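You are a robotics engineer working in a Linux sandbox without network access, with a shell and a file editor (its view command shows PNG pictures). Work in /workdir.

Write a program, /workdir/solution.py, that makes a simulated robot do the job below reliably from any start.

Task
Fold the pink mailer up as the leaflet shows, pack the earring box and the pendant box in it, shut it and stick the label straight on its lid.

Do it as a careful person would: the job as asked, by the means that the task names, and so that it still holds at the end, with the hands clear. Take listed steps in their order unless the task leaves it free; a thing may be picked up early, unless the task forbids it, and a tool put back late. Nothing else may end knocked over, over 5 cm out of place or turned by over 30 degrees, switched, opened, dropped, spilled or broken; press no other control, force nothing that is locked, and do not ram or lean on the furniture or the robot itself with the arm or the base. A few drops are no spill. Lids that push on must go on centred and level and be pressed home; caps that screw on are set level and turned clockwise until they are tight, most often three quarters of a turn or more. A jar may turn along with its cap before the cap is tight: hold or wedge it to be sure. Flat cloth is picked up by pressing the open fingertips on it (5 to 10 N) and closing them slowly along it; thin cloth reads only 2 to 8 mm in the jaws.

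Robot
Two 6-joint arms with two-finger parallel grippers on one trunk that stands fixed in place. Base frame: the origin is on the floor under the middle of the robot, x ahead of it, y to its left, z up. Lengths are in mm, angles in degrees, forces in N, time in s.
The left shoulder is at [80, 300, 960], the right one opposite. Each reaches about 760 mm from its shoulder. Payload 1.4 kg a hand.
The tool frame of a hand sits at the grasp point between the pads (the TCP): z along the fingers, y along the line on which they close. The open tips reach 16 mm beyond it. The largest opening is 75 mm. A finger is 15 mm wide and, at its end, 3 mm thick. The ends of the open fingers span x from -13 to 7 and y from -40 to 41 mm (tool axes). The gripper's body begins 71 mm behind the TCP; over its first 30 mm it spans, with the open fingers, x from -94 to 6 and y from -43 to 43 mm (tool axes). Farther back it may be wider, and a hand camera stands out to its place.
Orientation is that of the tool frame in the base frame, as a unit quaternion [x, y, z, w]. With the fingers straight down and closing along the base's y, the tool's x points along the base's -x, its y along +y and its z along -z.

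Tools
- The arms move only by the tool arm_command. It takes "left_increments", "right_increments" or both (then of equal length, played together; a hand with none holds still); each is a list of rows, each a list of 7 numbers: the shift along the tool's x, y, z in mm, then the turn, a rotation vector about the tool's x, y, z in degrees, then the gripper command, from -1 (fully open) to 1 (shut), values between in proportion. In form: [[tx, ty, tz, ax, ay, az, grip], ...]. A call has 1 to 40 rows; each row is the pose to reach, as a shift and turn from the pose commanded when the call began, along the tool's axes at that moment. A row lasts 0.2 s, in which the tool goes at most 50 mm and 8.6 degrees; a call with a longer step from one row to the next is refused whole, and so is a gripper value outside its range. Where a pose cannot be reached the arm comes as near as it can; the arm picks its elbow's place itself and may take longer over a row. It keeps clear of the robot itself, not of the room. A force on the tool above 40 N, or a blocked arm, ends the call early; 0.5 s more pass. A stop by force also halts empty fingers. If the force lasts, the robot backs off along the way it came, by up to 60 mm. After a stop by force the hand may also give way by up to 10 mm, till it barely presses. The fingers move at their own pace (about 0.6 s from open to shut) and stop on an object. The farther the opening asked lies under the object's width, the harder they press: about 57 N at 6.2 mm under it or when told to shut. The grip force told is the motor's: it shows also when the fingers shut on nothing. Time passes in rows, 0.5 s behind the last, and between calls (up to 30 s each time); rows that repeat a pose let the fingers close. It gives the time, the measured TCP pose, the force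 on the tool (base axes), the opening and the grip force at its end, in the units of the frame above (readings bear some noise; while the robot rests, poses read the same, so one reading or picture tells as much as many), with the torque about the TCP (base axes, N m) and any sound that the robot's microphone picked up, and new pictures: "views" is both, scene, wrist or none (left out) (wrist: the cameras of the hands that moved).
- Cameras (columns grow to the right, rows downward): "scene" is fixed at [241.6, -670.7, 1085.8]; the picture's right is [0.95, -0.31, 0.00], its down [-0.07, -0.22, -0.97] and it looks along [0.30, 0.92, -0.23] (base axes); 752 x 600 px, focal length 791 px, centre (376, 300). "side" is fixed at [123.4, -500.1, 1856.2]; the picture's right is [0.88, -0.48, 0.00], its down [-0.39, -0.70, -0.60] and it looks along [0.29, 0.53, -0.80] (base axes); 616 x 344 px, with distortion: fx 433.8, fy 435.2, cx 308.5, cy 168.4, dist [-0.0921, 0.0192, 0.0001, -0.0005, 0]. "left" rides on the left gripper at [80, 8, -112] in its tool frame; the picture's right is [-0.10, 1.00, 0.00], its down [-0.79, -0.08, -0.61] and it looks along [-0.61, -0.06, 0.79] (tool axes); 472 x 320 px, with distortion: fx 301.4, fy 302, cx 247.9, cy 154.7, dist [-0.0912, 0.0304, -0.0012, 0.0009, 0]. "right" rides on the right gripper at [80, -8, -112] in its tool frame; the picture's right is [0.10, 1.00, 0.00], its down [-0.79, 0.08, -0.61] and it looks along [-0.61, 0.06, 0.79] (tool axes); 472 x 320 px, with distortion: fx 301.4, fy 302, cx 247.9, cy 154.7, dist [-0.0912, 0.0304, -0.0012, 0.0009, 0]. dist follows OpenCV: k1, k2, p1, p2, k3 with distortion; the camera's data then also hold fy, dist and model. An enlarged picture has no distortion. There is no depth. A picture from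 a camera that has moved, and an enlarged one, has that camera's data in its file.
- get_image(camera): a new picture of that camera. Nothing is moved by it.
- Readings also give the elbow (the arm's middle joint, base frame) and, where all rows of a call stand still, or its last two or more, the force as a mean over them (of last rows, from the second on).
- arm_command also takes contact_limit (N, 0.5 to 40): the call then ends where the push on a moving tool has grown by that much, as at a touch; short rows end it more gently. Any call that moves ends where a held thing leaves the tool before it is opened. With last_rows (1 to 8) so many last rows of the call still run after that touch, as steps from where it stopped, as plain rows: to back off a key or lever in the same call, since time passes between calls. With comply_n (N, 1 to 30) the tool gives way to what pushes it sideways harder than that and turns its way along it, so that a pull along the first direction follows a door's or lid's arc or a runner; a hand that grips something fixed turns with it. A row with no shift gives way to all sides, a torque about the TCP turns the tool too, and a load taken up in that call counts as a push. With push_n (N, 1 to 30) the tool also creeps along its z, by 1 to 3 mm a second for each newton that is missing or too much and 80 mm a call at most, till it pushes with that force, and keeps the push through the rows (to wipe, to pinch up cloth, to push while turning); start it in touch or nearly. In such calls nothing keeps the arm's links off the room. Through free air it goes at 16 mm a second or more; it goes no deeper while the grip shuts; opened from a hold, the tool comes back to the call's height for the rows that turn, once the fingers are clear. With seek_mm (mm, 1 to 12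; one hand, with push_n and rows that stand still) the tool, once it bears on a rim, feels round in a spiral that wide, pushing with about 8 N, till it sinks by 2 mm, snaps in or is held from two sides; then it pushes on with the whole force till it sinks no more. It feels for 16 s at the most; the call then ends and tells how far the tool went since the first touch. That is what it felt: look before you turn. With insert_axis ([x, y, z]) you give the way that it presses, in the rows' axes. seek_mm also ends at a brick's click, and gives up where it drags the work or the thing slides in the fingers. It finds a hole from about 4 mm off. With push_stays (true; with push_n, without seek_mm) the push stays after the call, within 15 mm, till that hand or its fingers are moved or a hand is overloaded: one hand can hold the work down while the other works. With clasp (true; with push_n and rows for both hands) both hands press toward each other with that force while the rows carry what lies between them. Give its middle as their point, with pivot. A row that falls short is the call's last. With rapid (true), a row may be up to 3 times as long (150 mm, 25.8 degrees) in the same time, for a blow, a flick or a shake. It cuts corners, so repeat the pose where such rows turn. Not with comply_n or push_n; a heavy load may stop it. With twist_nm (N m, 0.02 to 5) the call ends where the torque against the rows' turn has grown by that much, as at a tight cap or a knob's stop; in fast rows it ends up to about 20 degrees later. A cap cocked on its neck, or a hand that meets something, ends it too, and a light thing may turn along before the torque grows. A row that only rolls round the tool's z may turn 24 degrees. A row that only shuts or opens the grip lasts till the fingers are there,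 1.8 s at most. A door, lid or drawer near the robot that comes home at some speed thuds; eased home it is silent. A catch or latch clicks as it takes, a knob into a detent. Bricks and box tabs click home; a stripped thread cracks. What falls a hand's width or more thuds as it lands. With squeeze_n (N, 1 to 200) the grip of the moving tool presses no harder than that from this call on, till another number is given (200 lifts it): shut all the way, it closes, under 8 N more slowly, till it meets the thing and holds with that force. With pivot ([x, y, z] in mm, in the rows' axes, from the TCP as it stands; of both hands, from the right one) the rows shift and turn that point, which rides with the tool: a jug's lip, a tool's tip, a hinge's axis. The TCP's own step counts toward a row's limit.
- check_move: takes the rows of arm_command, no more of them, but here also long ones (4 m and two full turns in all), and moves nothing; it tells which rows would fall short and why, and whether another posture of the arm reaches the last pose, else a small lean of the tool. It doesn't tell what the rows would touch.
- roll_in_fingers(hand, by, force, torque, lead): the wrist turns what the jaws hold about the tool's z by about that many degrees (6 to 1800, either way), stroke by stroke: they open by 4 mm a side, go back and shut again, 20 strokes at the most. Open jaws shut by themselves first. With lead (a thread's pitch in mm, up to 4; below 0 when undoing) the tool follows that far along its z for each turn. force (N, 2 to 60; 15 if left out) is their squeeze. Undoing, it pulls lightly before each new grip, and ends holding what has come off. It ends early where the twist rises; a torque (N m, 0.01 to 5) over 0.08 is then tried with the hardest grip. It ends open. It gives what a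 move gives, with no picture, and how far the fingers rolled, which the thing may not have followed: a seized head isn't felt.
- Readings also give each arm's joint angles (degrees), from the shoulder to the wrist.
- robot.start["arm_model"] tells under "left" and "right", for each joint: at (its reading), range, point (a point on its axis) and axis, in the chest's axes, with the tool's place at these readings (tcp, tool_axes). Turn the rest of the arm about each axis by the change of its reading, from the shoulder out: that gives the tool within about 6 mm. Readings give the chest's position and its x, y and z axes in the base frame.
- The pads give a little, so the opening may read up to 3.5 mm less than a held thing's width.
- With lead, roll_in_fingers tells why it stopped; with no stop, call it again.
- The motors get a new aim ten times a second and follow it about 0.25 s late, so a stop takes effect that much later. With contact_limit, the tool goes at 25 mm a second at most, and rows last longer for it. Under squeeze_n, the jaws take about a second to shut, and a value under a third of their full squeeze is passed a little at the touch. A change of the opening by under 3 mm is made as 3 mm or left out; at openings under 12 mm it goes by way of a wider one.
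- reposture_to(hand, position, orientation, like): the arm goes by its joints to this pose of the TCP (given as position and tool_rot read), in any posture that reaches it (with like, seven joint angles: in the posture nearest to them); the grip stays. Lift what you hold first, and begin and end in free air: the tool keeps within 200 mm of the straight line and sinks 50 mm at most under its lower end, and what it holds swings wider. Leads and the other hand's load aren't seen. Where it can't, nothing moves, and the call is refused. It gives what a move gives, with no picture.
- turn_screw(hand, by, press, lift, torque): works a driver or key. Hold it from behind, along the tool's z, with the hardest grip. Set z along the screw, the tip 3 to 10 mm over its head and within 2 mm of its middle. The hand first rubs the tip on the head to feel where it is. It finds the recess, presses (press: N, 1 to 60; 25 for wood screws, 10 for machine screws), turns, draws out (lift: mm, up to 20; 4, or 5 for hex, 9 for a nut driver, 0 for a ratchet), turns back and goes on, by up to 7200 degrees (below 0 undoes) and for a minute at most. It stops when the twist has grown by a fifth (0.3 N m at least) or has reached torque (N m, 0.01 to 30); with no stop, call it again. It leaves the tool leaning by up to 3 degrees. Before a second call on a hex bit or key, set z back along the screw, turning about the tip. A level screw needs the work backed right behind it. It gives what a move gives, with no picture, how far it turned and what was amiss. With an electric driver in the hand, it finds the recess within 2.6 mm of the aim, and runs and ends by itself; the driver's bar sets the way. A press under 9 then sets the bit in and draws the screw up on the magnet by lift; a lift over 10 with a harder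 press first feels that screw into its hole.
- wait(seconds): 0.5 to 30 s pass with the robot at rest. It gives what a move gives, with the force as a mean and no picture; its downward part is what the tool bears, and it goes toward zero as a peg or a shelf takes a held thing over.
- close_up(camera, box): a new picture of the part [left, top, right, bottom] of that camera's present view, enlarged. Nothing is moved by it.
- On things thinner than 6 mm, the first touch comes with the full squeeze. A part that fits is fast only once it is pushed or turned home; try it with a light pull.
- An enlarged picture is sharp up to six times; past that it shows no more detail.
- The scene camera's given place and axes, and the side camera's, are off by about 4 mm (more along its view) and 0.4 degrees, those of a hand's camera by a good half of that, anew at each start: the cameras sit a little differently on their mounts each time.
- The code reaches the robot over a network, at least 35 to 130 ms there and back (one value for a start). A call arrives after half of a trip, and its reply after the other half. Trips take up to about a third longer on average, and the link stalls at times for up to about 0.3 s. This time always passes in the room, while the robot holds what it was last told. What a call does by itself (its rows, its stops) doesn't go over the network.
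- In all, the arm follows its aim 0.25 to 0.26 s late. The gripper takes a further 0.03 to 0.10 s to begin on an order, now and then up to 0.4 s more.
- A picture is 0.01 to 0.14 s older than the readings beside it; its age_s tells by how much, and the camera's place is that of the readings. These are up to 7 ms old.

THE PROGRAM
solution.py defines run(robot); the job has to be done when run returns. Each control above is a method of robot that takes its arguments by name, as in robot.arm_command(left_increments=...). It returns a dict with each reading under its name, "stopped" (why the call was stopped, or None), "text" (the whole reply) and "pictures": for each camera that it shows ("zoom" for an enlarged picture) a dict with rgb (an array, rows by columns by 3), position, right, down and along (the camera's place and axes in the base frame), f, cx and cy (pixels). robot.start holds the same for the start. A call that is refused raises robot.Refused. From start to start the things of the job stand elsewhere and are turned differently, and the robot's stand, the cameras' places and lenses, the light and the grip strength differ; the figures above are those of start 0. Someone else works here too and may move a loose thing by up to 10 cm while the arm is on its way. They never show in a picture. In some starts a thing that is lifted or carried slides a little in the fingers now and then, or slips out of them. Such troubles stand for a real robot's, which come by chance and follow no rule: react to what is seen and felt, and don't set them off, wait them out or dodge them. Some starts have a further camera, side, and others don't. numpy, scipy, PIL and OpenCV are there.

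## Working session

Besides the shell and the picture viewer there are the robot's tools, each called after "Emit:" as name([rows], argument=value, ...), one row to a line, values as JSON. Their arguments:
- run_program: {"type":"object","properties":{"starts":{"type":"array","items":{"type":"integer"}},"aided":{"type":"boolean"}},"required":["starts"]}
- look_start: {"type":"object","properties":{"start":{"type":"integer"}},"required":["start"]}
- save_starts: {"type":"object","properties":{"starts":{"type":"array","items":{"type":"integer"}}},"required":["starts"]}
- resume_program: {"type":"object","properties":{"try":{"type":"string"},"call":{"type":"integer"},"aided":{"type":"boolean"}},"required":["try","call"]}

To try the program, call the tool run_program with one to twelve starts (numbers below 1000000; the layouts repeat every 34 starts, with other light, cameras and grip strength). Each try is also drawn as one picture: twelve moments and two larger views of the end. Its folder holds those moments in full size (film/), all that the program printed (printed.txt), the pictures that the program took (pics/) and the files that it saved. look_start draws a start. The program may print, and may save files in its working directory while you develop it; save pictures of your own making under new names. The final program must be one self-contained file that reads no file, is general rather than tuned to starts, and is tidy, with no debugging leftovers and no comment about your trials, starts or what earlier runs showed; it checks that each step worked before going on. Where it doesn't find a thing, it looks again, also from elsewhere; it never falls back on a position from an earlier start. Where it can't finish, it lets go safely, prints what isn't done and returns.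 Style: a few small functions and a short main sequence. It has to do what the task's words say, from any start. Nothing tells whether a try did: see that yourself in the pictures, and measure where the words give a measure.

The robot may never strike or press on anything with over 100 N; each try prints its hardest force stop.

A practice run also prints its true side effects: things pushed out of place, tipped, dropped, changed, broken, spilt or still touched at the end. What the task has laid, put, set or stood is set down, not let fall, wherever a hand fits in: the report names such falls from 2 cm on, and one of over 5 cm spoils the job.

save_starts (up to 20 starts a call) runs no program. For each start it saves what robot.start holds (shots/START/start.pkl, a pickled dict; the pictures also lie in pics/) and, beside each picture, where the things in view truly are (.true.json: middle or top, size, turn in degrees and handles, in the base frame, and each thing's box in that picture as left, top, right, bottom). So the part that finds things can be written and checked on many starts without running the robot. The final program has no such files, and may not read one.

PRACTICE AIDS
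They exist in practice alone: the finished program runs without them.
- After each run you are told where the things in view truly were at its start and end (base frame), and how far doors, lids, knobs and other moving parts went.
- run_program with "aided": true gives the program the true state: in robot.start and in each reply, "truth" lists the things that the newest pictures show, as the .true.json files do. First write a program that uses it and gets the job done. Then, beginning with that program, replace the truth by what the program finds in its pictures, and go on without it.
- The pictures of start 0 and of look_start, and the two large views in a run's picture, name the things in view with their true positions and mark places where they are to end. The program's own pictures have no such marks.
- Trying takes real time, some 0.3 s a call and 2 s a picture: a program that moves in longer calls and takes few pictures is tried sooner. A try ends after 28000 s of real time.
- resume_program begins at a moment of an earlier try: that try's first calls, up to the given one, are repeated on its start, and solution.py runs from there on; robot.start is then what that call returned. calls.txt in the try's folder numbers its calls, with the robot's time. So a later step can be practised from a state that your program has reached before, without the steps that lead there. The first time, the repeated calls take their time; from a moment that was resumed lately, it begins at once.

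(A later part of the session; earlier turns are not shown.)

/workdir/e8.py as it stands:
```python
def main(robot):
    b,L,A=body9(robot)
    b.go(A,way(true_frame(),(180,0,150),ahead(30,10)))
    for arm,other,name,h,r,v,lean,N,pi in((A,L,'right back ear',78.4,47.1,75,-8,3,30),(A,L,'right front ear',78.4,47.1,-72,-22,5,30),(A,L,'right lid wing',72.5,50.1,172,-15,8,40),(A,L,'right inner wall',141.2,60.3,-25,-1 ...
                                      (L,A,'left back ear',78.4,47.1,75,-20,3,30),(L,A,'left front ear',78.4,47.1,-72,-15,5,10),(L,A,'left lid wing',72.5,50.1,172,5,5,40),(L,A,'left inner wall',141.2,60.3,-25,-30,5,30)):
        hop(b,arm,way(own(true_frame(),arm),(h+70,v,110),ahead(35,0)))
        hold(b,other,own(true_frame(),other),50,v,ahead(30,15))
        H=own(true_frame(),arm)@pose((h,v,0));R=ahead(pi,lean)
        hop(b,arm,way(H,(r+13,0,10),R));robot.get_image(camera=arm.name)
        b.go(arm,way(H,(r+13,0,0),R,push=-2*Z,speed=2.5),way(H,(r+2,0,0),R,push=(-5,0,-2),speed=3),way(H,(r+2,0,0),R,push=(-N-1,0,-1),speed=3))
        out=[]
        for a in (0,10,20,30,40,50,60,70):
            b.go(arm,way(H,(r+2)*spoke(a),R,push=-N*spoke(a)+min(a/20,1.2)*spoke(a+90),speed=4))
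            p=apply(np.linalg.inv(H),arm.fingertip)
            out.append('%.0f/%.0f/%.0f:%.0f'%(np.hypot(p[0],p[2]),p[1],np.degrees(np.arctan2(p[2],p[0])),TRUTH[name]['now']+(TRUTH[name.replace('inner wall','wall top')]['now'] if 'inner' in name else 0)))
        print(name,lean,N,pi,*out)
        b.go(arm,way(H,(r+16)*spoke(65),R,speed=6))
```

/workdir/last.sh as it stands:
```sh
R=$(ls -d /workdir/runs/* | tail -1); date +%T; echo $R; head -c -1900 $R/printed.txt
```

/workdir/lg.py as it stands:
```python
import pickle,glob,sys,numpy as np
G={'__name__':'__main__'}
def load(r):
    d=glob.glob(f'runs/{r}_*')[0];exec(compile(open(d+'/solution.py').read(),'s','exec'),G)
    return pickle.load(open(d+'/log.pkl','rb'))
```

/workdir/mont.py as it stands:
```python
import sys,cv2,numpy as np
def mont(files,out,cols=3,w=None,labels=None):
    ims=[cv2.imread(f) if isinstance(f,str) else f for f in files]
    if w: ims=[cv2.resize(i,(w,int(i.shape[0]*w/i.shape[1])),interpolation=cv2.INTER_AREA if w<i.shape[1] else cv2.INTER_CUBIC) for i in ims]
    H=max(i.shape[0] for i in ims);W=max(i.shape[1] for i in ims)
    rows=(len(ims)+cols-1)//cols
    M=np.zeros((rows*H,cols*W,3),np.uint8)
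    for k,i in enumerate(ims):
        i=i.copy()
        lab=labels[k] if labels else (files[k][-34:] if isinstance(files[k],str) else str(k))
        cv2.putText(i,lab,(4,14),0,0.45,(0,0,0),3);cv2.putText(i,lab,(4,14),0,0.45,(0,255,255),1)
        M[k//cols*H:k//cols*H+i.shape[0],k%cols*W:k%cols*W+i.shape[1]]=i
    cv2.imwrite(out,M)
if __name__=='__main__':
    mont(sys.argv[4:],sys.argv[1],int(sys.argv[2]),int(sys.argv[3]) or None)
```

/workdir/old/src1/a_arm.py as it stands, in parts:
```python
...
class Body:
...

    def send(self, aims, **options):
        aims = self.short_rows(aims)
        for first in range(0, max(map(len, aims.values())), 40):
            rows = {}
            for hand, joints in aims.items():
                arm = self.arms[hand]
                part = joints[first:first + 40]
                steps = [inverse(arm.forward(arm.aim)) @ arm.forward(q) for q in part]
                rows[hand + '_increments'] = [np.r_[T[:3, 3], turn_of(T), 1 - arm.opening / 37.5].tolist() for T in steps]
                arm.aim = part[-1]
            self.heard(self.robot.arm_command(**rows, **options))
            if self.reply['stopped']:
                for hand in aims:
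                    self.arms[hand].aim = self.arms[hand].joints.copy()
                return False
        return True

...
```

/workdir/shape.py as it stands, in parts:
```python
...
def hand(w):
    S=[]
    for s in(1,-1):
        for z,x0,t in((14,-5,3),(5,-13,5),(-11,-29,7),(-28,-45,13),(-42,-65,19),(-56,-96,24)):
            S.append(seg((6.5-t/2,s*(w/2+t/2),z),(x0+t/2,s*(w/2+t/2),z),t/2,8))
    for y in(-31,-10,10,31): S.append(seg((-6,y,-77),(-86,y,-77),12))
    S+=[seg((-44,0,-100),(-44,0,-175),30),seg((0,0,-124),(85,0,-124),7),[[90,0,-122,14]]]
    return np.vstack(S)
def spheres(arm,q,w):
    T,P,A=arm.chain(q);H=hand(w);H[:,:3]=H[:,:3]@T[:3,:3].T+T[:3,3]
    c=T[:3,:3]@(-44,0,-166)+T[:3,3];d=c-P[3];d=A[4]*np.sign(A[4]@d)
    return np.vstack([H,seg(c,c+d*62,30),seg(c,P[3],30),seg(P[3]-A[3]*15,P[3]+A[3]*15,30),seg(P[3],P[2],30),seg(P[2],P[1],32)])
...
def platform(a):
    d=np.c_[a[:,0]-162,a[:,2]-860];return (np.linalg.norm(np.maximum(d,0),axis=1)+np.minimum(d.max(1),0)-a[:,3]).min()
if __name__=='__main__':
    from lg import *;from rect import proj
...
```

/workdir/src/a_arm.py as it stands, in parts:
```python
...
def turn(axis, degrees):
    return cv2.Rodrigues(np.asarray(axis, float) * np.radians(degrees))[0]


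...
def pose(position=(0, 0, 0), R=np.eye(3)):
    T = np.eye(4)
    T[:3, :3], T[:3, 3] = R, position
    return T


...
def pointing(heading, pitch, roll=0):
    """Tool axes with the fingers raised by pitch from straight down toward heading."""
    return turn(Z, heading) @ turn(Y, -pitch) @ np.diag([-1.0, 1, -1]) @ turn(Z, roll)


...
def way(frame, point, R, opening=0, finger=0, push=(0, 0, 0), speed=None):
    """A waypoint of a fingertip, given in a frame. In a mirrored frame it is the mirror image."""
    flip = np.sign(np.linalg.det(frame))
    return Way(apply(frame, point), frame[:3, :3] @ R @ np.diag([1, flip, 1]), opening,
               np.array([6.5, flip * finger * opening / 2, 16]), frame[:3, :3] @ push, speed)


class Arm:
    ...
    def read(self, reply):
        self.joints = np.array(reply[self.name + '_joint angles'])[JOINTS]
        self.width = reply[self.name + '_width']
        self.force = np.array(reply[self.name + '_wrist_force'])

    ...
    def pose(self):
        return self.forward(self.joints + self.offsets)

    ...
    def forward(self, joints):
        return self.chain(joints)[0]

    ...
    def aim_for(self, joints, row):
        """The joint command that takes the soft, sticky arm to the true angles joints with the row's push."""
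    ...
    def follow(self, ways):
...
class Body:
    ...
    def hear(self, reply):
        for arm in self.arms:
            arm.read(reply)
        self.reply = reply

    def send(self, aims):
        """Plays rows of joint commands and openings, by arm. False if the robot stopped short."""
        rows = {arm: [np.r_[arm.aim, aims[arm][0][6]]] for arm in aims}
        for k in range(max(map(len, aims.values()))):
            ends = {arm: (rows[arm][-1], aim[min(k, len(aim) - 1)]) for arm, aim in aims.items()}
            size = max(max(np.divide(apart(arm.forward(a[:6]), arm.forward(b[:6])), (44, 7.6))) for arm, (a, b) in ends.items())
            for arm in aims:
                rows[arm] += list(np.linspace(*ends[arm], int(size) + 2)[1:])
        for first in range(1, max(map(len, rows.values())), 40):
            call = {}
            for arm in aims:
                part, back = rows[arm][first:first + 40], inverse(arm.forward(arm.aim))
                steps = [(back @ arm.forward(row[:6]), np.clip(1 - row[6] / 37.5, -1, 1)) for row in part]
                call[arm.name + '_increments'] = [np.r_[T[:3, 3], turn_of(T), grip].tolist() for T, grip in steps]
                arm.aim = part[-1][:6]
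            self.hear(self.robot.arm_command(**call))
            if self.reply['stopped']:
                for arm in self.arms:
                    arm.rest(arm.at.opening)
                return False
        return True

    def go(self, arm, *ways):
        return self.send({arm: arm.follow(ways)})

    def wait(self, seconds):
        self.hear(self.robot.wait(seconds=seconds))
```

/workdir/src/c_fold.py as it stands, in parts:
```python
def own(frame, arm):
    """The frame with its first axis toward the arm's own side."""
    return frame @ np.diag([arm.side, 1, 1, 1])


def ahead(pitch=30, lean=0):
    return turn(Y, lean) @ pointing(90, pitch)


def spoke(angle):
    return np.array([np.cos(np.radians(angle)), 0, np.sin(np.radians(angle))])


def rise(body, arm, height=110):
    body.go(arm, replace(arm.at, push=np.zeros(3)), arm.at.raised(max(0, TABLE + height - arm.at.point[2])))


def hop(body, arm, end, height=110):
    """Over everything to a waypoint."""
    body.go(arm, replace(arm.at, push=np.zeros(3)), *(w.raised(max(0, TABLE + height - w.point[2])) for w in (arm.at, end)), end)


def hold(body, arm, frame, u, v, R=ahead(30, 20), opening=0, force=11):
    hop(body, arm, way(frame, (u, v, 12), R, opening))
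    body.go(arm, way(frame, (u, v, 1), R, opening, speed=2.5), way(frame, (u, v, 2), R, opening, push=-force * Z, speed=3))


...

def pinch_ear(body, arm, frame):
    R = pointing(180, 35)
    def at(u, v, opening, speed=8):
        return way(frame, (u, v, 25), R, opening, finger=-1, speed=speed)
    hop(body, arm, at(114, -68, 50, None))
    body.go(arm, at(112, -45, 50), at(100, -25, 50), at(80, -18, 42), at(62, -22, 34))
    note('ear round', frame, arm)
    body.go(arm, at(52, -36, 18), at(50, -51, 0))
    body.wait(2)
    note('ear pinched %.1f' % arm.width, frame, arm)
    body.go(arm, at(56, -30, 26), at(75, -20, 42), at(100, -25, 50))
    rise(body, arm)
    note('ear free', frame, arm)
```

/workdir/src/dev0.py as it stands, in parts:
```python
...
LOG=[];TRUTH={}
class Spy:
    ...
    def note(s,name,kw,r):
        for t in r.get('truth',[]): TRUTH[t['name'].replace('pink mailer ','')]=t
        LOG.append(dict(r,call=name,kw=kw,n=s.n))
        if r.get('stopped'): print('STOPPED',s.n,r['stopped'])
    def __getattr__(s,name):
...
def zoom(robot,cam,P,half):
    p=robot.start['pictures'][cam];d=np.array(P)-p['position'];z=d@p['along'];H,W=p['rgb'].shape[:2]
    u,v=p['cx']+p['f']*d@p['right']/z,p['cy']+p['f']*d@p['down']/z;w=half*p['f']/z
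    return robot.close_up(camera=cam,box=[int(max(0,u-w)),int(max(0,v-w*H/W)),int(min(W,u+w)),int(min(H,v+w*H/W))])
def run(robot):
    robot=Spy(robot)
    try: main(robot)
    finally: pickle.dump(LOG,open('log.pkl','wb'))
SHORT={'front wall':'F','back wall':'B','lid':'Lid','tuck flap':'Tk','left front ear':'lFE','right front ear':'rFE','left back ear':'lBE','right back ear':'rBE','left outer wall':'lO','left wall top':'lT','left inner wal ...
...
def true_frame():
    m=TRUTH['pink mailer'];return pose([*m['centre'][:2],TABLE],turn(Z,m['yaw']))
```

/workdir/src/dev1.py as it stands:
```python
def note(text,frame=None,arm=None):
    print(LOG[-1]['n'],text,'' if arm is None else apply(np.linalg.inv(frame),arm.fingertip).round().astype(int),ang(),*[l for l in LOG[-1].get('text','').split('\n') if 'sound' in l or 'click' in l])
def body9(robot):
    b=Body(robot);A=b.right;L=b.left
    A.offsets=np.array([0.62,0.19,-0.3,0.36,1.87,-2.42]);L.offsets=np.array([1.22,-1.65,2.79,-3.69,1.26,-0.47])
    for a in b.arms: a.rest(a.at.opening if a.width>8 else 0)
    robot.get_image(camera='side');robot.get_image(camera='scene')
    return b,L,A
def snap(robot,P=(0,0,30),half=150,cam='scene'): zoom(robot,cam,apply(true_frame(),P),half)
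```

View /workdir/v/a.jpg

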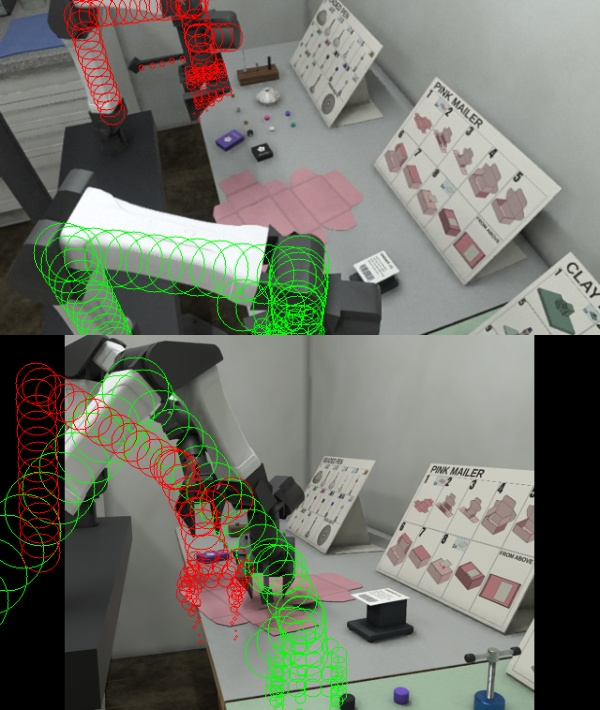

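```bash
cd /workdir && cat > dry.py <<'EOF'
import pickle,sys,json,glob,traceback,numpy as np,shape
src=open('solution.py').read().replace("pickle.dump(LOG,open('log.pkl','wb'))","pass");G={'__name__':'__main__'};exec(compile(src,'solution.py','exec'),G)
class Fake:
    Refused=RuntimeError
    def __init__(s,n):
        if ':' in n:
            r,k=n.split(':');L=pickle.load(open(glob.glob(f'runs/{r}_*/log.pkl')[0],'rb'));s.start=dict(L[0]);T=[]
            for l in L[:int(k)+1]: T+=l.get('truth',[]);s.start.update({a:b for a,b in l.items() if a!='pictures'})
            s.start['truth']=T
        else:
            s.start=pickle.load(open(f'shots/{n}/start.pkl','rb'));s.start['truth']=sum([json.load(open(f'shots/{n}/pics/000_{c}.true.json'))['things'] for c in('scene','left','right','side')],[])
        s.r=dict(s.start,truth=[])
    def __getattr__(s,n): return lambda **k:dict(s.r)
W={};ARMS={};aim_for=G['Arm'].aim_for
def hooked(a,q,row):
    r=aim_for(a,q,row);ARMS[a.name]=a;a.k=getattr(a,'k',0)+1
    a.S=[shape.spheres(a,j,row.opening) for j in(q,r[:6]+a.offsets)]
    where=a.name[0]+':'+'/'.join(f'{f.name}' +(str(f.lineno) if f.name=='main' else '') for f in traceback.extract_stack() if f.filename=='solution.py' and f.name not in('run','go','follow'))
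    o=ARMS.get('left' if a.name=='right' else 'right')
    v=[shape.gap(a.S[i],o.S[i]) if o else 999 for i in(0,1)]+[shape.platform(S[:-24]) for S in a.S]+[(a.S[0][-150:,2]-a.S[0][-150:,3]).min()-740,min((q-a.low).min(),(a.high-q).min())]
    W[where]=np.minimum(W.get(where,999),v);return r
def send(b,aims):
    for a in aims: a.joints=a.goal-a.offsets;a.width=a.at.opening
    return True
G['Arm'].aim_for=hooked;G['Body'].send=send;G['Body'].hear=lambda *a:0
G['TRUTH'].update({n:{'now':50} for n in G['SHORT']});G['DRY']=True;G['note']=lambda *a:0
for a in sys.argv[2:]: exec(a,G)
G['run'](Fake(sys.argv[1]))
for k,v in W.items():
    bad=[f'{n} {x:.0f}' for n,x,m in zip(('arms','armsCmd','plat','platCmd','table','joint'),v,(20,35,20,25,15,7)) if x<m]
    if bad: print('TIGHT',k,*bad)
EOF
cat > mk.sh <<'EOF'
f=$1; shift; cat src/a_arm.py src/c_fold.py src/dev0.py src/dev1.py $f > solution.py; python dry.py "$@" > v/dry.txt 2>&1; grep -i -B3 "Error" v/dry.txt | tail -8; grep -E "unreach|TIGHT" v/dry.txt | head -30
EOF
cat >> src/dev1.py <<'EOF'
DRY=False
def moved(x,y,yaw):
    if DRY: TRUTH['pink mailer']=dict(TRUTH['pink mailer'],centre=[x,y,741],yaw=yaw)
EOF
python - <<'EOF'
s=open('src/dev0.py').read()
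s=s.replace("        if r.get('stopped'):","        for k in r:\n            if 'out of reach' in k: print('SHORT',s.n,k[:5],r[k])\n        if r.get('stopped'):")
open('src/dev0.py','w').write(s)
s=open('e8.py').read()
s=s.replace("    for arm,other,name","""    M=true_frame();hold(b,L,M,0,70,ahead(30),0,4);b.go(L,way(M,(5,115,2),ahead(30),push=(0,3,-4),speed=6),way(M,(5,115,5),ahead(30),speed=6));moved(443,23,-76);note('drag')
    for arm,other,name""")
s=s.replace("(A,L,'right lid wing',72.5,50.1,172,-15,8,40)","(A,L,'right lid wing',72.5,50.1,168,-15,7,48)").replace("(L,A,'left lid wing',72.5,50.1,172,5,5,40)","(L,A,'left lid wing',72.5,50.1,168,-20,5,48)")
s=s.replace("(h+70,v,110),ahead(35,0)","(h+70,v,110),ahead(max(pi,25),0)").replace("50,v,ahead(30,15))","50,v,pointing(140,30 if v<100 else 45))").replace("75,-8,3,30","75,-22,5,30").replace("-72,-22,5,30","-72,-15,5,30")
open('e8.py','w').write(s)
EOF
sh mk.sh e8.py 9
```

```text
TIGHT l:main340/hold/hop joint 7
TIGHT l:main340/hold table 6
TIGHT l:main340 table 7
TIGHT r:main343/hop arms 20 armsCmd 33
TIGHT l:main344/hold/hop armsCmd 33 table 7
TIGHT l:main344/hold table 6
TIGHT r:main346/hop table 12
TIGHT r:main347 armsCmd 30 table 2
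TIGHT r:main350 arms 7 armsCmd 22 table 2
TIGHT r:main354 arms 11
TIGHT l:main343/hop table 7
TIGHT r:main344/hold/hop table 5
TIGHT r:main344/hold table 4
TIGHT l:main346/hop table 12
TIGHT l:main347 armsCmd 26 table 2
TIGHT l:main350 arms 11 armsCmd 26 table 2
TIGHT l:main354 arms 15
```

```bash
cd /workdir && python - <<'EOF'
s=open('shape.py').read()
s=s.replace("    for y in(-31","    global NF;NF=sum(map(len,S))\n    for y in(-31");open('shape.py','w').write(s)
s=open('dry.py').read()
s=s.replace("[-150:,","[shape.NF:,");open('dry.py','w').write(s)
s=open('e8.py').read()
s=s.replace("50,v,pointing","68,v,pointing");open('e8.py','w').write(s)
EOF
sh mk.sh e8.py 9
```

```text
TIGHT l:main340/hold/hop joint 7
TIGHT r:main343/hop armsCmd 33
TIGHT l:main344/hold/hop armsCmd 33
TIGHT l:main347 table 14
TIGHT l:main350 table 14
```

Emit:
run_program(starts=[9], aided=true)

```text
start 9: the program ran to its end; ended at 270 s after 126 calls; force stops 0; side effects: mailer is still touched; picture: runs/022_start9/film.png
truly, at the start (base frame, mm): pink mailer middle [398.0, 17.0, 741.0], turned -76.0 degrees; earring box middle [448.0, 272.0, 749.0], turned 8.0 degrees; pink mailer inside top [402.0, 18.0, 742.0], turned -76.0 degrees; pendant box middle [369.0, 354.0, 749.0], turned 118.0 degrees; label middle [578.0, -217.0, 802.0], turned -81.0 degrees; black clay slug middle [435.0, -420.0, 747.0], turned -90.0 degrees; white clay slug middle [435.0, -485.0, 747.0], turned -90.0 degrees; pink mailer left inner wall middle [355.0, 183.0, 741.0], turned to -0.0 degrees (shut 90.0, open 0.0); pink mailer left front ear middle [297.0, 95.0, 741.0], turned to -0.0 degrees (shut 90.0, open 0.0); pink mailer left wall top middle [363.0, 154.0, 741.0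], turned to -0.0 degrees (shut 90.0, open 0.0); pink mailer left outer wall middle [370.0, 124.0, 741.0], turned to -0.0 degrees (shut 90.0, open 0.0); purple clay slug middle [505.0, -425.0, 747.0], turned -90.0 degrees; pink clay slug middle [505.0, -490.0, 747.0], turned -90.0 degrees; pink mailer left back ear middle [449.0, 134.0, 741.0], turned to 0.0 degrees (shut 90.0, open 0.0); pink mailer front wall middle [321.0, -3.0, 741.0], turned to 0.0 degrees (shut 90.0, open 0.0); daisy clay bead middle [435.0, 370.0, 748.0], turned -90.0 degrees
truly, at the end (base frame, mm): pink mailer middle [431.0, 58.0, 741.0], turned -80.0 degrees; earring box middle [456.0, 294.0, 749.0], turned -9.0 degrees; pink mailer inside top [435.0, 59.0, 742.0], turned -80.0 degrees; pendant box middle [369.0, 354.0, 749.0], turned 118.0 degrees; label middle [578.0, -217.0, 802.0], turned -81.0 degrees; pink mailer right outer wall middle [450.0, -50.0, 741.0], turned to 0.0 degrees (shut 90.0, open 0.0); pink mailer right front ear middle [371.0, -54.0, 747.0], turned to 15.7 degrees (shut 90.0, open 0.0); pink mailer right wall top middle [456.0, -81.0, 741.0], turned to 1.5 degrees (shut 90.0, open 0.0); pink mailer left inner wall middle [401.0, 227.0, 741.0], turned to -0.0 degrees (shut 90.0, open 0.0); pink mailer left wall top middle [407.0, 197.0, 741.0], turned to 0.0 degrees (shut 90.0, open 0.0); pink mailer front wall middle [353.0, 44.0, 741.0], turned to 0.0 degrees (shut 90.0, open 0.0); pink mailer left outer wall middle [412.0, 166.0, 741.0], turned to -0.0 degrees (shut 90.0, open 0.0); pink mailer right inner wall middle [460.0, -108.0, 755.0], turned to 27.4 degrees (shut 90.0, open 0.0); pink mailer right back ear middle [525.0, -23.0, 754.0], turned to 36.0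 degrees (shut 90.0, open 0.0); pink mailer left front ear middle [336.0, 143.0, 744.0], turned to 8.2 degrees (shut 90.0, open 0.0); pink mailer back wall middle [510.0, 72.0, 741.0], turned to 0.0 degrees (shut 90.0, open 0.0)
truly, parts that move: pink mailer left inner wall turns from 90 (shut) to 0 (open) degrees: -0 at the start, -0 to 0.2 on the way, -0 at the end; pink mailer left front ear turns from 90 (shut) to 0 (open) degrees: -0 at the start, -0 to 20.9 on the way, 8.2 at the end; pink mailer left wall top turns from 90 (shut) to 0 (open) degrees: -0 at the start, -0 to 0.2 on the way, 0 at the end; pink mailer left outer wall turns from 90 (shut) to 0 (open) degrees: -0 at the start, -0 to -0 on the way, -0 at the end; pink mailer left back ear turns from 90 (shut) to 0 (open) degrees: 0 at the start, 0 to 14.8 on the way, 5.1 at the end; pink mailer front wall turns from 90 (shut) to 0 (open) degrees: 0 at the start, 0 to 0.1 on the way, 0 at the end; pink mailer right inner wall turns from 90 (shut) to 0 (open) degrees: -0 at the start, -0 to 61 on the way, 27.4 at the end; pink mailer right wall top turns from 90 (shut) to 0 (open) degrees: -0 at the start, -0 to 15.3 on the way, 1.5 at the end
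6 drag  M447,26,741,-75,0 
right back ear -22 5 30 45/-1/3:2 45/-1/7:4 44/-1/11:7 44/-2/22:18 45/-1/36:31 45/-2/41:37 45/-3/51:47 46/-3/77:76
right front ear -15 5 30 42/1/1:0 42/3/12:9 42/3/23:19 42/2/34:28 43/2/44:38 35/-0/77:16 35/-5/82:16 36/-10/91:16
right lid wing -15 7 48 40/-2/4:0 40/-2/7:1 39/-5/5:0 38/-9/8:2 37/-16/5:0 35/-21/6:0 15/-28/146:0 12/-32/156:0
right inner wall -15 5 15 57/-0/0:0 56/1/7:5 57/0/18:16 57/-0/28:26 57/-0/42:40 57/-1/50:49 57/-1/60:59 57/-1/74:75
left back ear -20 3 30 43/-3/0:0 43/-2/6:4 43/-2/17:15 38/1/39:5 36/4/54:5 40/4/68:5 42/3/77:5 42/0/85:5
left front ear -15 5 10 44/4/0:0 43/5/13:12 43/5/23:21 32/7/49:8 29/12/77:8 33/9/83:8 38/7/89:8 39/5/96:8
left lid wing -20 5 48 40/-1/2:0 40/-0/7:4 41/-0/16:11 41/-1/26:20 42/-2/37:29 43/-2/45:36 44/-3/54:43 45/-3/64:53
left inner wall -30 5 30 58/-0/0:0 36/14/21:0 36/14/36:0 38/13/49:0 41/10/63:0 45/7/70:0 47/5/83:0 49/2/89:0
```

```bash
cd /workdir && python - <<'EOF'
s=open('src/a_arm.py').read()
s=s.replace("def send(self, aims):","def send(self, aims, **options):").replace("arm_command(**call)","arm_command(**call, **options)")
s=s.replace("""    def go(self, arm, *ways):
        return self.send({arm: arm.follow(ways)})""","""    def go(self, arm, *ways, **options):
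        return self.send({arm: arm.follow(ways)}, **options)""")
open('src/a_arm.py','w').write(s)
s=open('src/c_fold.py').read()
a=s.index('def hold(');b=s.index('def pinch_ear')
s=s[:a]+'''def hold(body, arm, frame, u, v, R=pointing(140, 30), opening=0, force=11):
    hop(body, arm, way(frame, (u, v, 12), R, opening))
    body.go(arm, way(frame, (u, v, 1), R, opening, speed=2.5), way(frame, (u, v, 2), R, opening, push=-force * Z, speed=3))


def pry(body, arm, hinge, radius, pitch=30):
    """Lifts a flat flap by the friction of a fingertip on its edge. The flap lies along the first axis of hinge."""
    R = ahead(pitch, -19)
    hop(body, arm, way(hinge, (radius + 12, 0, 10), R))
    body.go(arm, way(hinge, (radius + 12, 0, 0), R, push=-2 * Z, speed=2.5),
            way(hinge, (radius, 0, 0), R, push=(-5, 0, -2), speed=3), way(hinge, (radius, 0, 0), R, push=(-6, 0, -1), speed=3),
            *(way(hinge, radius * spoke(a), R, push=-5.5 * spoke(a) + min(a / 20, 1) * spoke(a + 90), speed=4) for a in range(0, 61, 10)))
    note('pried', hinge, arm)
    body.go(arm, way(hinge, (radius + 16) * spoke(58), R, speed=6), way(hinge, (radius + 22) * spoke(25), ahead(pitch, 15)))
    note('free', hinge, arm)


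def scoop(body, arm, hinge, radius, angle, pitch=30):
    R = ahead(pitch, 15)
    body.go(arm, way(hinge, (radius + 14, 0, 8), R), way(hinge, (radius + 12, 0, 1), R, speed=2.5), way(hinge, (radius - 8, 0, 1), R, push=-2 * X, speed=4))
    note('under', hinge, arm)
    body.go(arm, *(way(hinge, (radius - 12) * spoke(a), ahead(pitch, 22), push=-np.clip(3.5 - a / 20, 0, 2) * spoke(a) + spoke(a + 90), speed=6)
                   for a in np.linspace(10, angle, int(angle / 15))))
    note('swept', hinge, arm)


def crease(body, arm, hinge, radius, seconds, pitch=30):
    scoop(body, arm, hinge, radius, 160, pitch)
    R = ahead(pitch, 18)
    body.go(arm, way(hinge, (16 - radius, 0, 4), R, push=-6 * Z, speed=3))
    body.wait(seconds)
    note('flat', hinge, arm)
    body.go(arm, *(way(hinge, (radius - 8) * spoke(a), R, speed=8) for a in (150, 120, 90)), way(hinge, (radius + 10) * spoke(65), R, speed=8))
    note('creased', hinge, arm)


def raise_back(body, arm, frame):
    def at(angle, opening, **more):
        return way(frame, np.array([77, 51, 0]) + turn(X, angle) @ (0, 30, 28), ahead(22 + angle * 0.28, 5), opening, **more)
    hop(body, arm, at(0, 36))
    body.go(arm, *[at(0, 0, speed=6)] * 4, squeeze_n=8)
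    note('ear held %.1f' % arm.width, frame, arm)
    body.go(arm, *(at(angle, 0, speed=5) for angle in range(15, 91, 15)), at(92, 0, speed=5, push=-4 * Z))
    note('back up', frame, arm)


def roll_side(body, arm, frame):
    def at(u, z, lean, opening, speed=6, **more):
        return way(frame, (80.8 + u, 0, z), ahead(40, lean), opening, finger=1, speed=speed, **more)
    hop(body, arm, at(135, 14, 22, 0, None))
    for step in ((104, 14, 22, 0), (90, 43, 22, 0), (56, 77, 22, 0), (13, 92, 22, 25), (-30, 85, 22, 50), (-45, 62, 20, 50), (-41, 38, 10, 44), (-26, 20, 0, 28), (-6, 14, 0, 8)):
        body.go(arm, at(*step))
        note('roll', frame, arm)
    body.go(arm, *[at(-2.4, 14, 0, 0)] * 5, squeeze_n=25)
    note('pinched %.1f' % arm.width, frame, arm)
    body.go(arm, at(-17, 14, 0, 30))
    rise(body, arm)
    note('rolled', frame, arm)


'''+s[b:]
open('src/c_fold.py','w').write(s)
EOF
cat > e9.py <<'EOF'
def main(robot):
    b,L,A=body9(robot);S=lambda a:own(true_frame(),a)
    def park(a,v=0): hop(b,a,way(S(a),(190,v,120),ahead(30,0)))
    park(A)
    M=true_frame();hold(b,L,M,-150,0,ahead(20),0,4);b.go(L,way(M,(-140,75,2),ahead(20),push=(0,3,-4),speed=6),way(M,(-140,75,5),ahead(20),speed=6));moved(440,10,-88);note('drag')
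    for arm,other in((A,L),(L,A)):
        park(arm,75);hold(b,other,S(other),45,75)
        H=S(arm)@pose((78.4,75,0))
        pry(b,arm,H,47.1);crease(b,arm,H,47.1,2)
    park(L,40);park(A,-40);robot.get_image(camera='side')
    hold(b,L,S(L),-25,85,pointing(160,40))
    H=S(A)@pose((30,-51,0),turn(Z,-90))@np.diag([1,-1,1,1])
    pry(b,A,H,57.3,25);crease(b,A,H,57.3,8,25)
    snap(robot)
    for arm,other in((A,L),(L,A)):
        park(arm,-40);hold(b,other,S(other),35,10,pointing(150,35))
        pinch_ear(b,arm,S(arm))
        H=S(arm)@pose((141.2,22,0));pry(b,arm,H,60.3)
    park(L);park(A);snap(robot);robot.get_image(camera='side')
    hold(b,L,S(L),30,10,pointing(150,35))
    raise_back(b,A,S(A));snap(robot)
    roll_side(b,L,S(L));snap(robot)
EOF
sh mk.sh e9.py 9
```

```text
  File "solution.py", line 211, in go
    return self.send({arm: arm.follow(ways)}, **options)
           ~~~~~~~~~^^^^^^^^^^^^^^^^^^^^^^^^^^^^^^^^^^^^
TypeError: send() got an unexpected keyword argument 'squeeze_n'
```

```bash
cd /workdir && sed -i 's/def send(b,aims):/def send(b,aims,**k):/' dry.py && sh mk.sh e9.py 9
```

```text
TIGHT l:main363/hold/hop joint 7
TIGHT r:main367/pry arms 13 armsCmd 21
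TIGHT l:main367/pry arms 13 armsCmd 21
TIGHT r:main371/pry/hop armsCmd 25
TIGHT r:main371/pry armsCmd 12
TIGHT r:main371/crease/scoop armsCmd 23
TIGHT r:main371/crease armsCmd 17
TIGHT r:main375/pinch_ear arms 3 armsCmd 35
TIGHT l:main375/pinch_ear arms 3 armsCmd 33
TIGHT l:main380/roll_side/hop armsCmd 30
```

```bash
cd /workdir && sed -i 's/S(other),45,75)/S(other),70,75,pointing(150,35))/; s/-25,85,pointing(160,40)/5,98,pointing(160,42)/; s/pose((30,-51,0)/pose((40,-51,0)/; s/57.3,25)/57.3,32)/; s/57.3,8,25/57.3,8,32/; s/S(other),35,10/S(other),60,20/; s/S(L),30,10/S(L),45,10/' e9.py && sh mk.sh e9.py 9
```

```text
TIGHT l:main363/hold/hop joint 7
```

Emit:
run_program(starts=[9], aided=true)

```text
start 9: the program ran to its end; ended at 324 s after 90 calls; force stops 0; side effects: mailer right back ear is still touched; picture: runs/023_start9/film.png
truly, at the start (base frame, mm): pink mailer middle [398.0, 17.0, 741.0], turned -76.0 degrees; earring box middle [448.0, 272.0, 749.0], turned 8.0 degrees; pink mailer inside top [402.0, 18.0, 742.0], turned -76.0 degrees; pendant box middle [369.0, 354.0, 749.0], turned 118.0 degrees; label middle [578.0, -217.0, 802.0], turned -81.0 degrees; black clay slug middle [435.0, -420.0, 747.0], turned -90.0 degrees; white clay slug middle [435.0, -485.0, 747.0], turned -90.0 degrees; pink mailer left inner wall middle [355.0, 183.0, 741.0], turned to -0.0 degrees (shut 90.0, open 0.0); pink mailer left front ear middle [297.0, 95.0, 741.0], turned to -0.0 degrees (shut 90.0, open 0.0); pink mailer left wall top middle [363.0, 154.0, 741.0], turned to -0.0 degrees (shut 90.0, open 0.0); pink mailer left outer wall middle [370.0, 124.0, 741.0], turned to -0.0 degrees (shut 90.0, open 0.0); purple clay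 slug middle [505.0, -425.0, 747.0], turned -90.0 degrees; pink clay slug middle [505.0, -490.0, 747.0], turned -90.0 degrees; pink mailer left back ear middle [449.0, 134.0, 741.0], turned to 0.0 degrees (shut 90.0, open 0.0); pink mailer front wall middle [321.0, -3.0, 741.0], turned to 0.0 degrees (shut 90.0, open 0.0); daisy clay bead middle [435.0, 370.0, 748.0], turned -90.0 degrees
truly, at the end (base frame, mm): pink mailer middle [431.0, -26.0, 741.0], turned -86.0 degrees; earring box middle [448.0, 272.0, 749.0], turned 8.0 degrees; pink mailer inside top [435.0, -26.0, 742.0], turned -86.0 degrees; pendant box middle [369.0, 354.0, 749.0], turned 118.0 degrees; label middle [578.0, -217.0, 802.0], turned -81.0 degrees; pink mailer right back ear middle [502.0, -101.0, 774.0], turned to 85.0 degrees (shut 90.0, open 0.0); pink mailer right outer wall middle [440.0, -136.0, 741.0], turned to 0.1 degrees (shut 90.0, open 0.0); pink mailer right lid wing middle [585.0, -108.0, 793.0], turned to 0.1 degrees (shut 90.0, open 0.0); pink mailer back wall middle [508.0, -20.0, 755.0], turned to 28.8 degrees (shut 90.0, open 0.0); pink mailer right wall top middle [442.0, -167.0, 741.0], turned to -0.7 degrees (shut 90.0, open 0.0); pink mailer left back ear middle [490.0, 54.0, 773.0], turned to 98.3 degrees (shut 90.0, open 0.0); pink mailer right inner wall middle [445.0, -196.0, 750.0], turned to 19.7 degrees (shut 90.0, open 0.0); pink mailer lid middle [577.0, -15.0, 793.0], turned to 0.1 degrees (shut 90.0, open 0.0); pink mailer left outer wall middle [423.0, 84.0, 741.0], turned to 0.1 degrees (shut 90.0, open 0.0); pink mailer left wall top middle [421.0, 115.0, 741.0], turned to -1.5 degrees (shut 90.0, open 0.0); pink mailer right front ear middle [361.0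, -132.0, 741.0], turned to 0.0 degrees (shut 90.0, open 0.0)
truly, parts that move: pink mailer left inner wall turns from 90 (shut) to 0 (open) degrees: -0 at the start, -0 to 2.1 on the way, 2.1 at the end; pink mailer left front ear turns from 90 (shut) to 0 (open) degrees: -0 at the start, -0 to 0.2 on the way, 0.2 at the end; pink mailer left wall top turns from 90 (shut) to 0 (open) degrees: -0 at the start, -1.6 to -0 on the way, -1.5 at the end; pink mailer left outer wall turns from 90 (shut) to 0 (open) degrees: -0 at the start, -0 to 0.2 on the way, 0.1 at the end; pink mailer left back ear turns from 90 (shut) to 0 (open) degrees: 0 at the start, 0 to 172 on the way, 98.3 at the end; pink mailer front wall turns from 90 (shut) to 0 (open) degrees: 0 at the start, -0.4 to 7.6 on the way, 0.5 at the end; pink mailer right inner wall turns from 90 (shut) to 0 (open) degrees: -0 at the start, -0 to 47.6 on the way, 19.7 at the end; pink mailer right wall top turns from 90 (shut) to 0 (open) degrees: -0 at the start, -0.8 to 10.8 on the way, -0.7 at the end
31 -2 34] M437,18,741,-84,0 rBE46
12 free [62 -1 23] M437,18,741,-84,0 rBE19
13 under [43 -1  4] M437,18,741,-83,0 rBE19
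14 swept [-35   0  15] M438,18,741,-83,0 rBE160
16 flat [-32  -2   5] M438,18,741,-83,0 rBE172
17 creased [25  0 48] M438,18,741,-83,0 rBE99
22 pried [25 -3 36] M443,-21,741,-85,0 lBE48 rBE171
23 free [64 -1 26] M443,-21,741,-85,0 lBE21 rBE171
24 under [39  3  5] M443,-21,741,-85,0 lBE18 rBE171
25 swept [-34   0  14] M443,-21,741,-85,0 lBE157 rBE171
27 flat [-30  -3   4] M443,-21,741,-85,0 lBE172 rBE171
28 creased [23  0 49] M443,-21,741,-85,0 lBE98 rBE171
35 pried [ 41 -10  40] M454,-24,751,-81,11 F8 B11 lBE98 rBE103
36 free [74 -1 33] M453,-24,741,-81,0 lBE98 rBE103
37 under [33  4  9] M453,-24,741,-81,0 lBE98 rBE103
38 swept [-43  -2  12] M453,-24,741,-81,0 lBE98 rBE103
40 flat [-36  -5   1] M453,-24,741,-81,0 F1 lBE98 rBE103
41 creased [28 -1 60] M453,-24,741,-81,0 F1 lBE98 rBE103
47 ear round [ 62 -19  27] M452,-25,741,-81,0 F1 lBE98 rBE103
49 ear pinched 0.0 [ 49 -49  23] M451,-25,741,-81,0 F1 lBE98 rBE103
51 ear free [100 -25 108] M451,-25,741,-81,0 F1 lBE98
53 pried [31 -3 49] M451,-24,741,-81,0 F1 lBE98 rT11 rI48
54 free [76  1 37] M451,-24,741,-81,0 F1 lBE98 rT-1 rI20
59 ear round [ 62 -20  27] M451,-24,741,-81,0 lBE98 rBE103 rT-1 rI20
61 ear pinched 0.0 [ 49 -50  27] M451,-24,741,-81,0 lBE98 rBE103 rT-1 rI20
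63 ear free [101 -24 109] M451,-24,741,-81,0 rBE103 rT-1 rI20
65 pried [ 8 -2 44] M452,-25,741,-81,0 lBE98 rBE103 lT-2 lI2 rT-1 rI20
66 free [76 -2 33] M452,-25,741,-81,0 rBE103 lT-2 lI2 rT-1 rI20
74 ear held 1.3 [78 84 32] M451,-24,741,-81,0 lBE98 rBE86 lT-2 rT-1
75 back up [87 41 44] M439,-26,741,-88,0 B29 lBE98 rBE84 lT-2 rT-1 rI20
78 roll [184   2  15] M434,-26,741,-86,0 B29 lBE98 rBE85 lT-2 lI2 rT-1 rI20
79 roll [171   4  46] M433,-26,741,-86,0 B29 lBE98 rBE85 lT-2 lI2 rT-1 rI20
80 roll [136   2  80] M433,-26,741,-86,0 B29 lBE98 rBE85 lT-2 lI2 rT-1 rI20
81 roll [93  1 93] M433,-26,741,-86,0 B29 lBE98 rBE85 lT-2 lI2 rT-1 rI20
82 roll [49  2 88] M433,-26,741,-86,0 B29 lBE98 rBE85 lT-2 rT-1 rI20
83 roll [35 -1 63] M432,-26,741,-86,0 B29 lBE98 rBE85 lT-2 rT-1 rI20
84 roll [38  0 40] M432,-26,741,-86,0 B29 lBE98 rBE85 lT-2 rT-1 rI20
85 roll [51  0 22] M432,-26,741,-86,0 B29 lBE98 rBE85 lT-2 lI2 rT-1
86 roll [75 -2 14] M432,-26,741,-86,0 B29 lBE98 rBE85 lT-2 lI2 rT-1 rI20
87 pinched 0.7 [77 -1 15] M432,-26,741,-86,0 B29 lBE98 rBE85 lT-2 lI2 rT-1 rI20
89 rolled [ 64   0 109] M431,-26,741,-86,0 B29 lBE98 rBE85 lT-2 rT-1 rI20
```

```bash
cd /workdir && . ./last.sh; cp $R/film.png v/film.png
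```

```text
06:19:20
/workdir/runs/023_start9
6 drag  M436,18,741,-84,0 
11 pried [31 -2 34] M437,18,741,-84,0 rBE46
12 free [62 -1 23] M437,18,741,-84,0 rBE19
13 under [43 -1  4] M437,18,741,-83,0 rBE19
14 swept [-35   0  15] M438,18,741,-83,0 rBE160
16 flat [-32  -2   5] M438,18,741,-83,0 rBE172
17 creased [25  0 48] M438,18,741,-83,0 rBE99
22 pried [25 -3 36] M443,-21,741,-85,0 lBE48 rBE171
23 free [64 -1 26] M443,-21,741,-85,0 lBE21 rBE171
24 under [39  3  5] M443,-21,741,-85,0 lBE18 rBE171
25 swept [-34   0  14] M443,-21,741,-85,0 lBE157 rBE171
27 flat [-30  -3   4] M443,-21,741,-85,0 lBE172 rBE171
28 creased [23  0 49] M443,-21,741,-85,0 lBE98 rBE171
35 pried [ 41 -10 
```

```bash
cd /workdir && python - <<'EOF'
from lg import *
L=load('023')
for l in L[72:78]+[L[87]]:
    if 'right_width' in l: print(l['n'],l['right_width'],l['right_grip_force'],l['right_wrist_force'],l['right_torque'],l['left_grip_force'],l['left_wrist_force'])
EOF
ls runs/023*/pics; python mont.py v/a.png 2 600 $(ls runs/023*/pics/*zoom*.png | tail -3|head -2)
```

```text
72 0.0 40.3 [2.5, 1.0, -1.5] [0.04, -0.05, 0.09] 38.3 [1.9, -2.0, 8.0]
73 35.9 0.1 [0.8, 0.1, 1.8] [-0.08, 0.03, -0.01] 38.6 [3.2, -2.3, 8.9]
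74 1.3 30.0 [-2.5, -2.6, 3.6] [-0.02, -0.19, 0.03] 38.5 [2.6, -2.4, 7.4]
75 1.3 29.9 [6.1, -0.3, 1.7] [0.07, 0.04, -0.19] 38.9 [0.3, -0.1, 8.3]
77 1.3 29.7 [3.2, -0.1, 2.9] [0.03, -0.03, -0.05] 38.8 [-0.1, -1.2, 2.2]
87 1.3 29.6 [3.0, -0.3, 2.7] [-0.02, -0.02, -0.06] 0.0 [-1.4, -0.8, 0.3]
000_left.json
000_left.png
000_right.json
000_right.png
000_scene.json
000_scene.png
000_side.json
000_side.png
001_side.json
001_side.png
002_scene.json
002_scene.png
047_side.json
047_side.png
063_zoom.json
063_zoom.png
098_zoom.json
098_zoom.png
099_side.json
099_side.png
106_zoom.json
106_zoom.png
122_zoom.json
122_zoom.png
```

View /workdir/v/a.png

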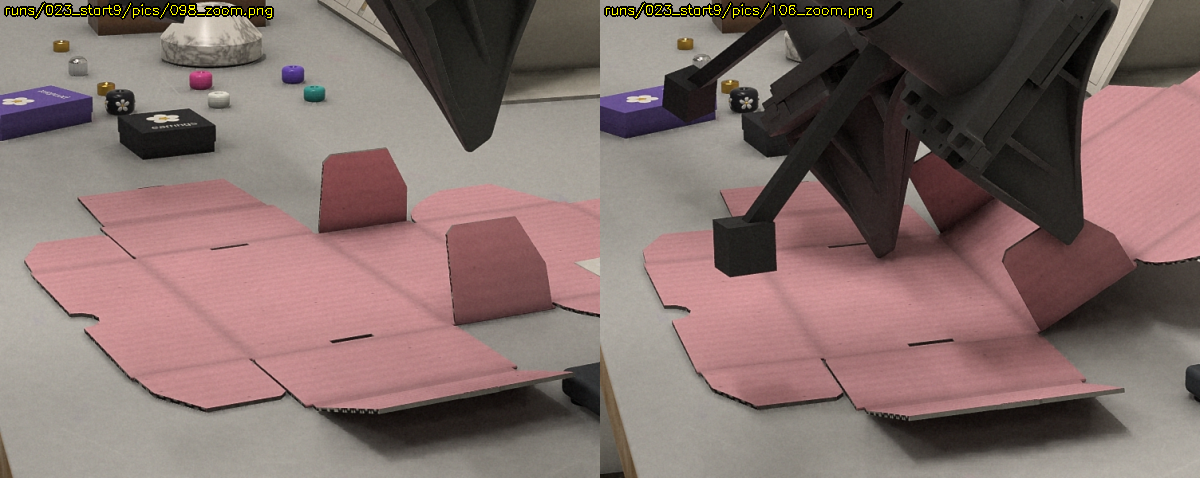

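```bash
cd /workdir && cat > e8.py <<'EOF'
def main(robot):
    b,L,A=body9(robot)
    def grip(w,n,**k):
        r=robot.arm_command(right_increments=[[0]*6+[1-w/37.5]]*n,**k);return '%.1f/%.0f'%(r['right_width'],r['right_grip_force'])
    for w in (1.2,0.9,0.6,0.3,0.05):
        print(w,grip(20,2),grip(w,4),grip(w,4))
    for sq in (8,4,2):
        print('sq',sq,grip(20,2),grip(0,1,squeeze_n=sq),grip(0,10),grip(0,5,squeeze_n=sq),grip(20,2),grip(0,15,squeeze_n=sq),grip(0,5))
    grip(30,2,squeeze_n=200);A.at.opening=30
    rise(b,A)
    for k in range(2):
        T=A.forward(A.joints);P=T[:3,3]+(0,-2*k,3*k)
        t=LOG[-1].get('time_s');r=robot.reposture_to(hand='right',position=P.tolist(),orientation=Rotation.from_matrix(T[:3,:3]).as_quat().tolist(),like=np.insert(A.joints,2,0).tolist());b.hear(r)
        print(P,r['right_position'],r['time_s']-t,r['text'][-200:])
EOF
sh mk.sh e8.py 023:73
```

```text
(no output)
```

Emit:
resume_program(try="023_start9", call=73, aided=true)

```text
start 9: the program ran to its end; ended at 356 s after 42 calls; force stops 0; side effects: mailer is still touched; picture: runs/024_start9/film.png
truly, at the start (base frame, mm): pink mailer middle [398.0, 17.0, 741.0], turned -76.0 degrees; earring box middle [448.0, 272.0, 749.0], turned 8.0 degrees; pink mailer inside top [402.0, 18.0, 742.0], turned -76.0 degrees; pendant box middle [369.0, 354.0, 749.0], turned 118.0 degrees; label middle [578.0, -217.0, 802.0], turned -81.0 degrees; black clay slug middle [435.0, -420.0, 747.0], turned -90.0 degrees; white clay slug middle [435.0, -485.0, 747.0], turned -90.0 degrees; pink mailer left inner wall middle [355.0, 183.0, 741.0], turned to -0.0 degrees (shut 90.0, open 0.0); pink mailer left front ear middle [297.0, 95.0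, 741.0], turned to -0.0 degrees (shut 90.0, open 0.0); pink mailer left wall top middle [363.0, 154.0, 741.0], turned to -0.0 degrees (shut 90.0, open 0.0); pink mailer left outer wall middle [370.0, 124.0, 741.0], turned to -0.0 degrees (shut 90.0, open 0.0); purple clay slug middle [505.0, -425.0, 747.0], turned -90.0 degrees; pink clay slug middle [505.0, -490.0, 747.0], turned -90.0 degrees; pink mailer left back ear middle [449.0, 134.0, 741.0], turned to 0.0 degrees (shut 90.0, open 0.0); pink mailer front wall middle [321.0, -3.0, 741.0], turned to 0.0 degrees (shut 90.0, open 0.0); daisy clay bead middle [435.0, 370.0, 748.0], turned -90.0 degrees
truly, at the end (base frame, mm): pink mailer middle [452.0, -23.0, 741.0], turned -80.0 degrees; earring box middle [448.0, 272.0, 749.0], turned 8.0 degrees; pink mailer inside top [455.0, -22.0, 742.0], turned -80.0 degrees; pendant box middle [369.0, 354.0, 749.0], turned 118.0 degrees; label middle [578.0, -217.0, 802.0], turned -81.0 degrees; pink mailer left outer wall middle [432.0, 85.0, 741.0], turned to 0.2 degrees (shut 90.0, open 0.0); pink mailer right back ear middle [543.0, -88.0, 763.0], turned to 85.3 degrees (shut 90.0, open 0.0); pink mailer left back ear middle [516.0, 65.0, 763.0], turned to 98.2 degrees (shut 90.0, open 0.0); pink mailer back wall middle [530.0, -9.0, 741.0], turned to 0.0 degrees (shut 90.0, open 0.0); pink mailer left wall top middle [427.0, 116.0, 741.0], turned to -1.4 degrees (shut 90.0, open 0.0); pink mailer left front ear middle [357.0, 62.0, 741.0], turned to 0.2 degrees (shut 90.0, open 0.0); pink mailer front wall middle [373.0, -37.0, 741.0], turned to 0.5 degrees (shut 90.0, open 0.0); pink mailer right outer wall middle [471.0, -131.0, 741.0], turned to 0.1 degrees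 (shut 90.0, open 0.0); pink mailer left inner wall middle [422.0, 146.0, 742.0], turned to 2.2 degrees (shut 90.0, open 0.0); pink mailer right lid wing middle [625.0, -88.0, 741.0], turned to 0.1 degrees (shut 90.0, open 0.0); pink mailer right wall top middle [476.0, -162.0, 741.0], turned to -0.7 degrees (shut 90.0, open 0.0)
truly, parts that move: pink mailer left inner wall turns from 90 (shut) to 0 (open) degrees: -0 at the start, -0 to 2.2 on the way, 2.2 at the end; pink mailer left front ear turns from 90 (shut) to 0 (open) degrees: -0 at the start, -0 to 0.2 on the way, 0.2 at the end; pink mailer left wall top turns from 90 (shut) to 0 (open) degrees: -0 at the start, -1.6 to -0 on the way, -1.4 at the end; pink mailer left outer wall turns from 90 (shut) to 0 (open) degrees: -0 at the start, -0 to 0.2 on the way, 0.2 at the end; pink mailer left back ear turns from 90 (shut) to 0 (open) degrees: 0 at the start, 0 to 172 on the way, 98.2 at the end; pink mailer front wall turns from 90 (shut) to 0 (open) degrees: 0 at the start, -0.4 to 7.6 on the way, 0.5 at the end; pink mailer right inner wall turns from 90 (shut) to 0 (open) degrees: -0 at the start, -0 to 47.6 on the way, 19.7 at the end; pink mailer right wall top turns from 90 (shut) to 0 (open) degrees: -0 at the start, -0.8 to 10.8 on the way, -0.7 at the end
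1.2 19.9/0 1.1/54 1.1/53
0.9 20.2/0 1.1/53 1.1/53
0.6 20.2/0 1.1/53 1.1/53
0.3 20.2/0 1.1/53 1.1/53
0.05 20.2/0 1.1/53 1.1/53
sq 8 20.2/0 1.4/25 1.4/25 1.4/24 20.4/0 1.7/11 1.7/11
sq 4 19.7/0 1.3/34 1.3/34 1.3/34 20.3/0 1.8/6 1.8/6
sq 2 19.8/0 1.3/32 1.3/32 1.3/32 20.3/0 1.8/5 1.8/5
[539.61 -88.47 830.16] [539.4, -89.5, 829.2] 0.8000000000000114 t_joint angles: [21.9, 52.2, 0.0, 63.9, 42.5, 88.5, 16.7]
right_elbow: [271.9, -215.2, 1122.0]
chest position: [-0.0, 0.0, 960.0]
chest axes: [[1.0, 0.0, 0.0001], [0.0, 1.0, 0.0], [-0.0001, 0.0, 1.0]]
[539.14 -91.05 832.16] [539.7, -90.8, 829.2] 0.6999999999999886 t_joint angles: [21.7, 52.2, 0.0, 63.9, 42.6, 88.5, 16.7]
right_elbow: [271.9, -215.2, 1122.0]
chest position: [-0.0, 0.0, 960.0]
chest axes: [[1.0, 0.0, 0.0001], [0.0, 1.0, 0.0], [-0.0001, 0.0, 1.0]]
```

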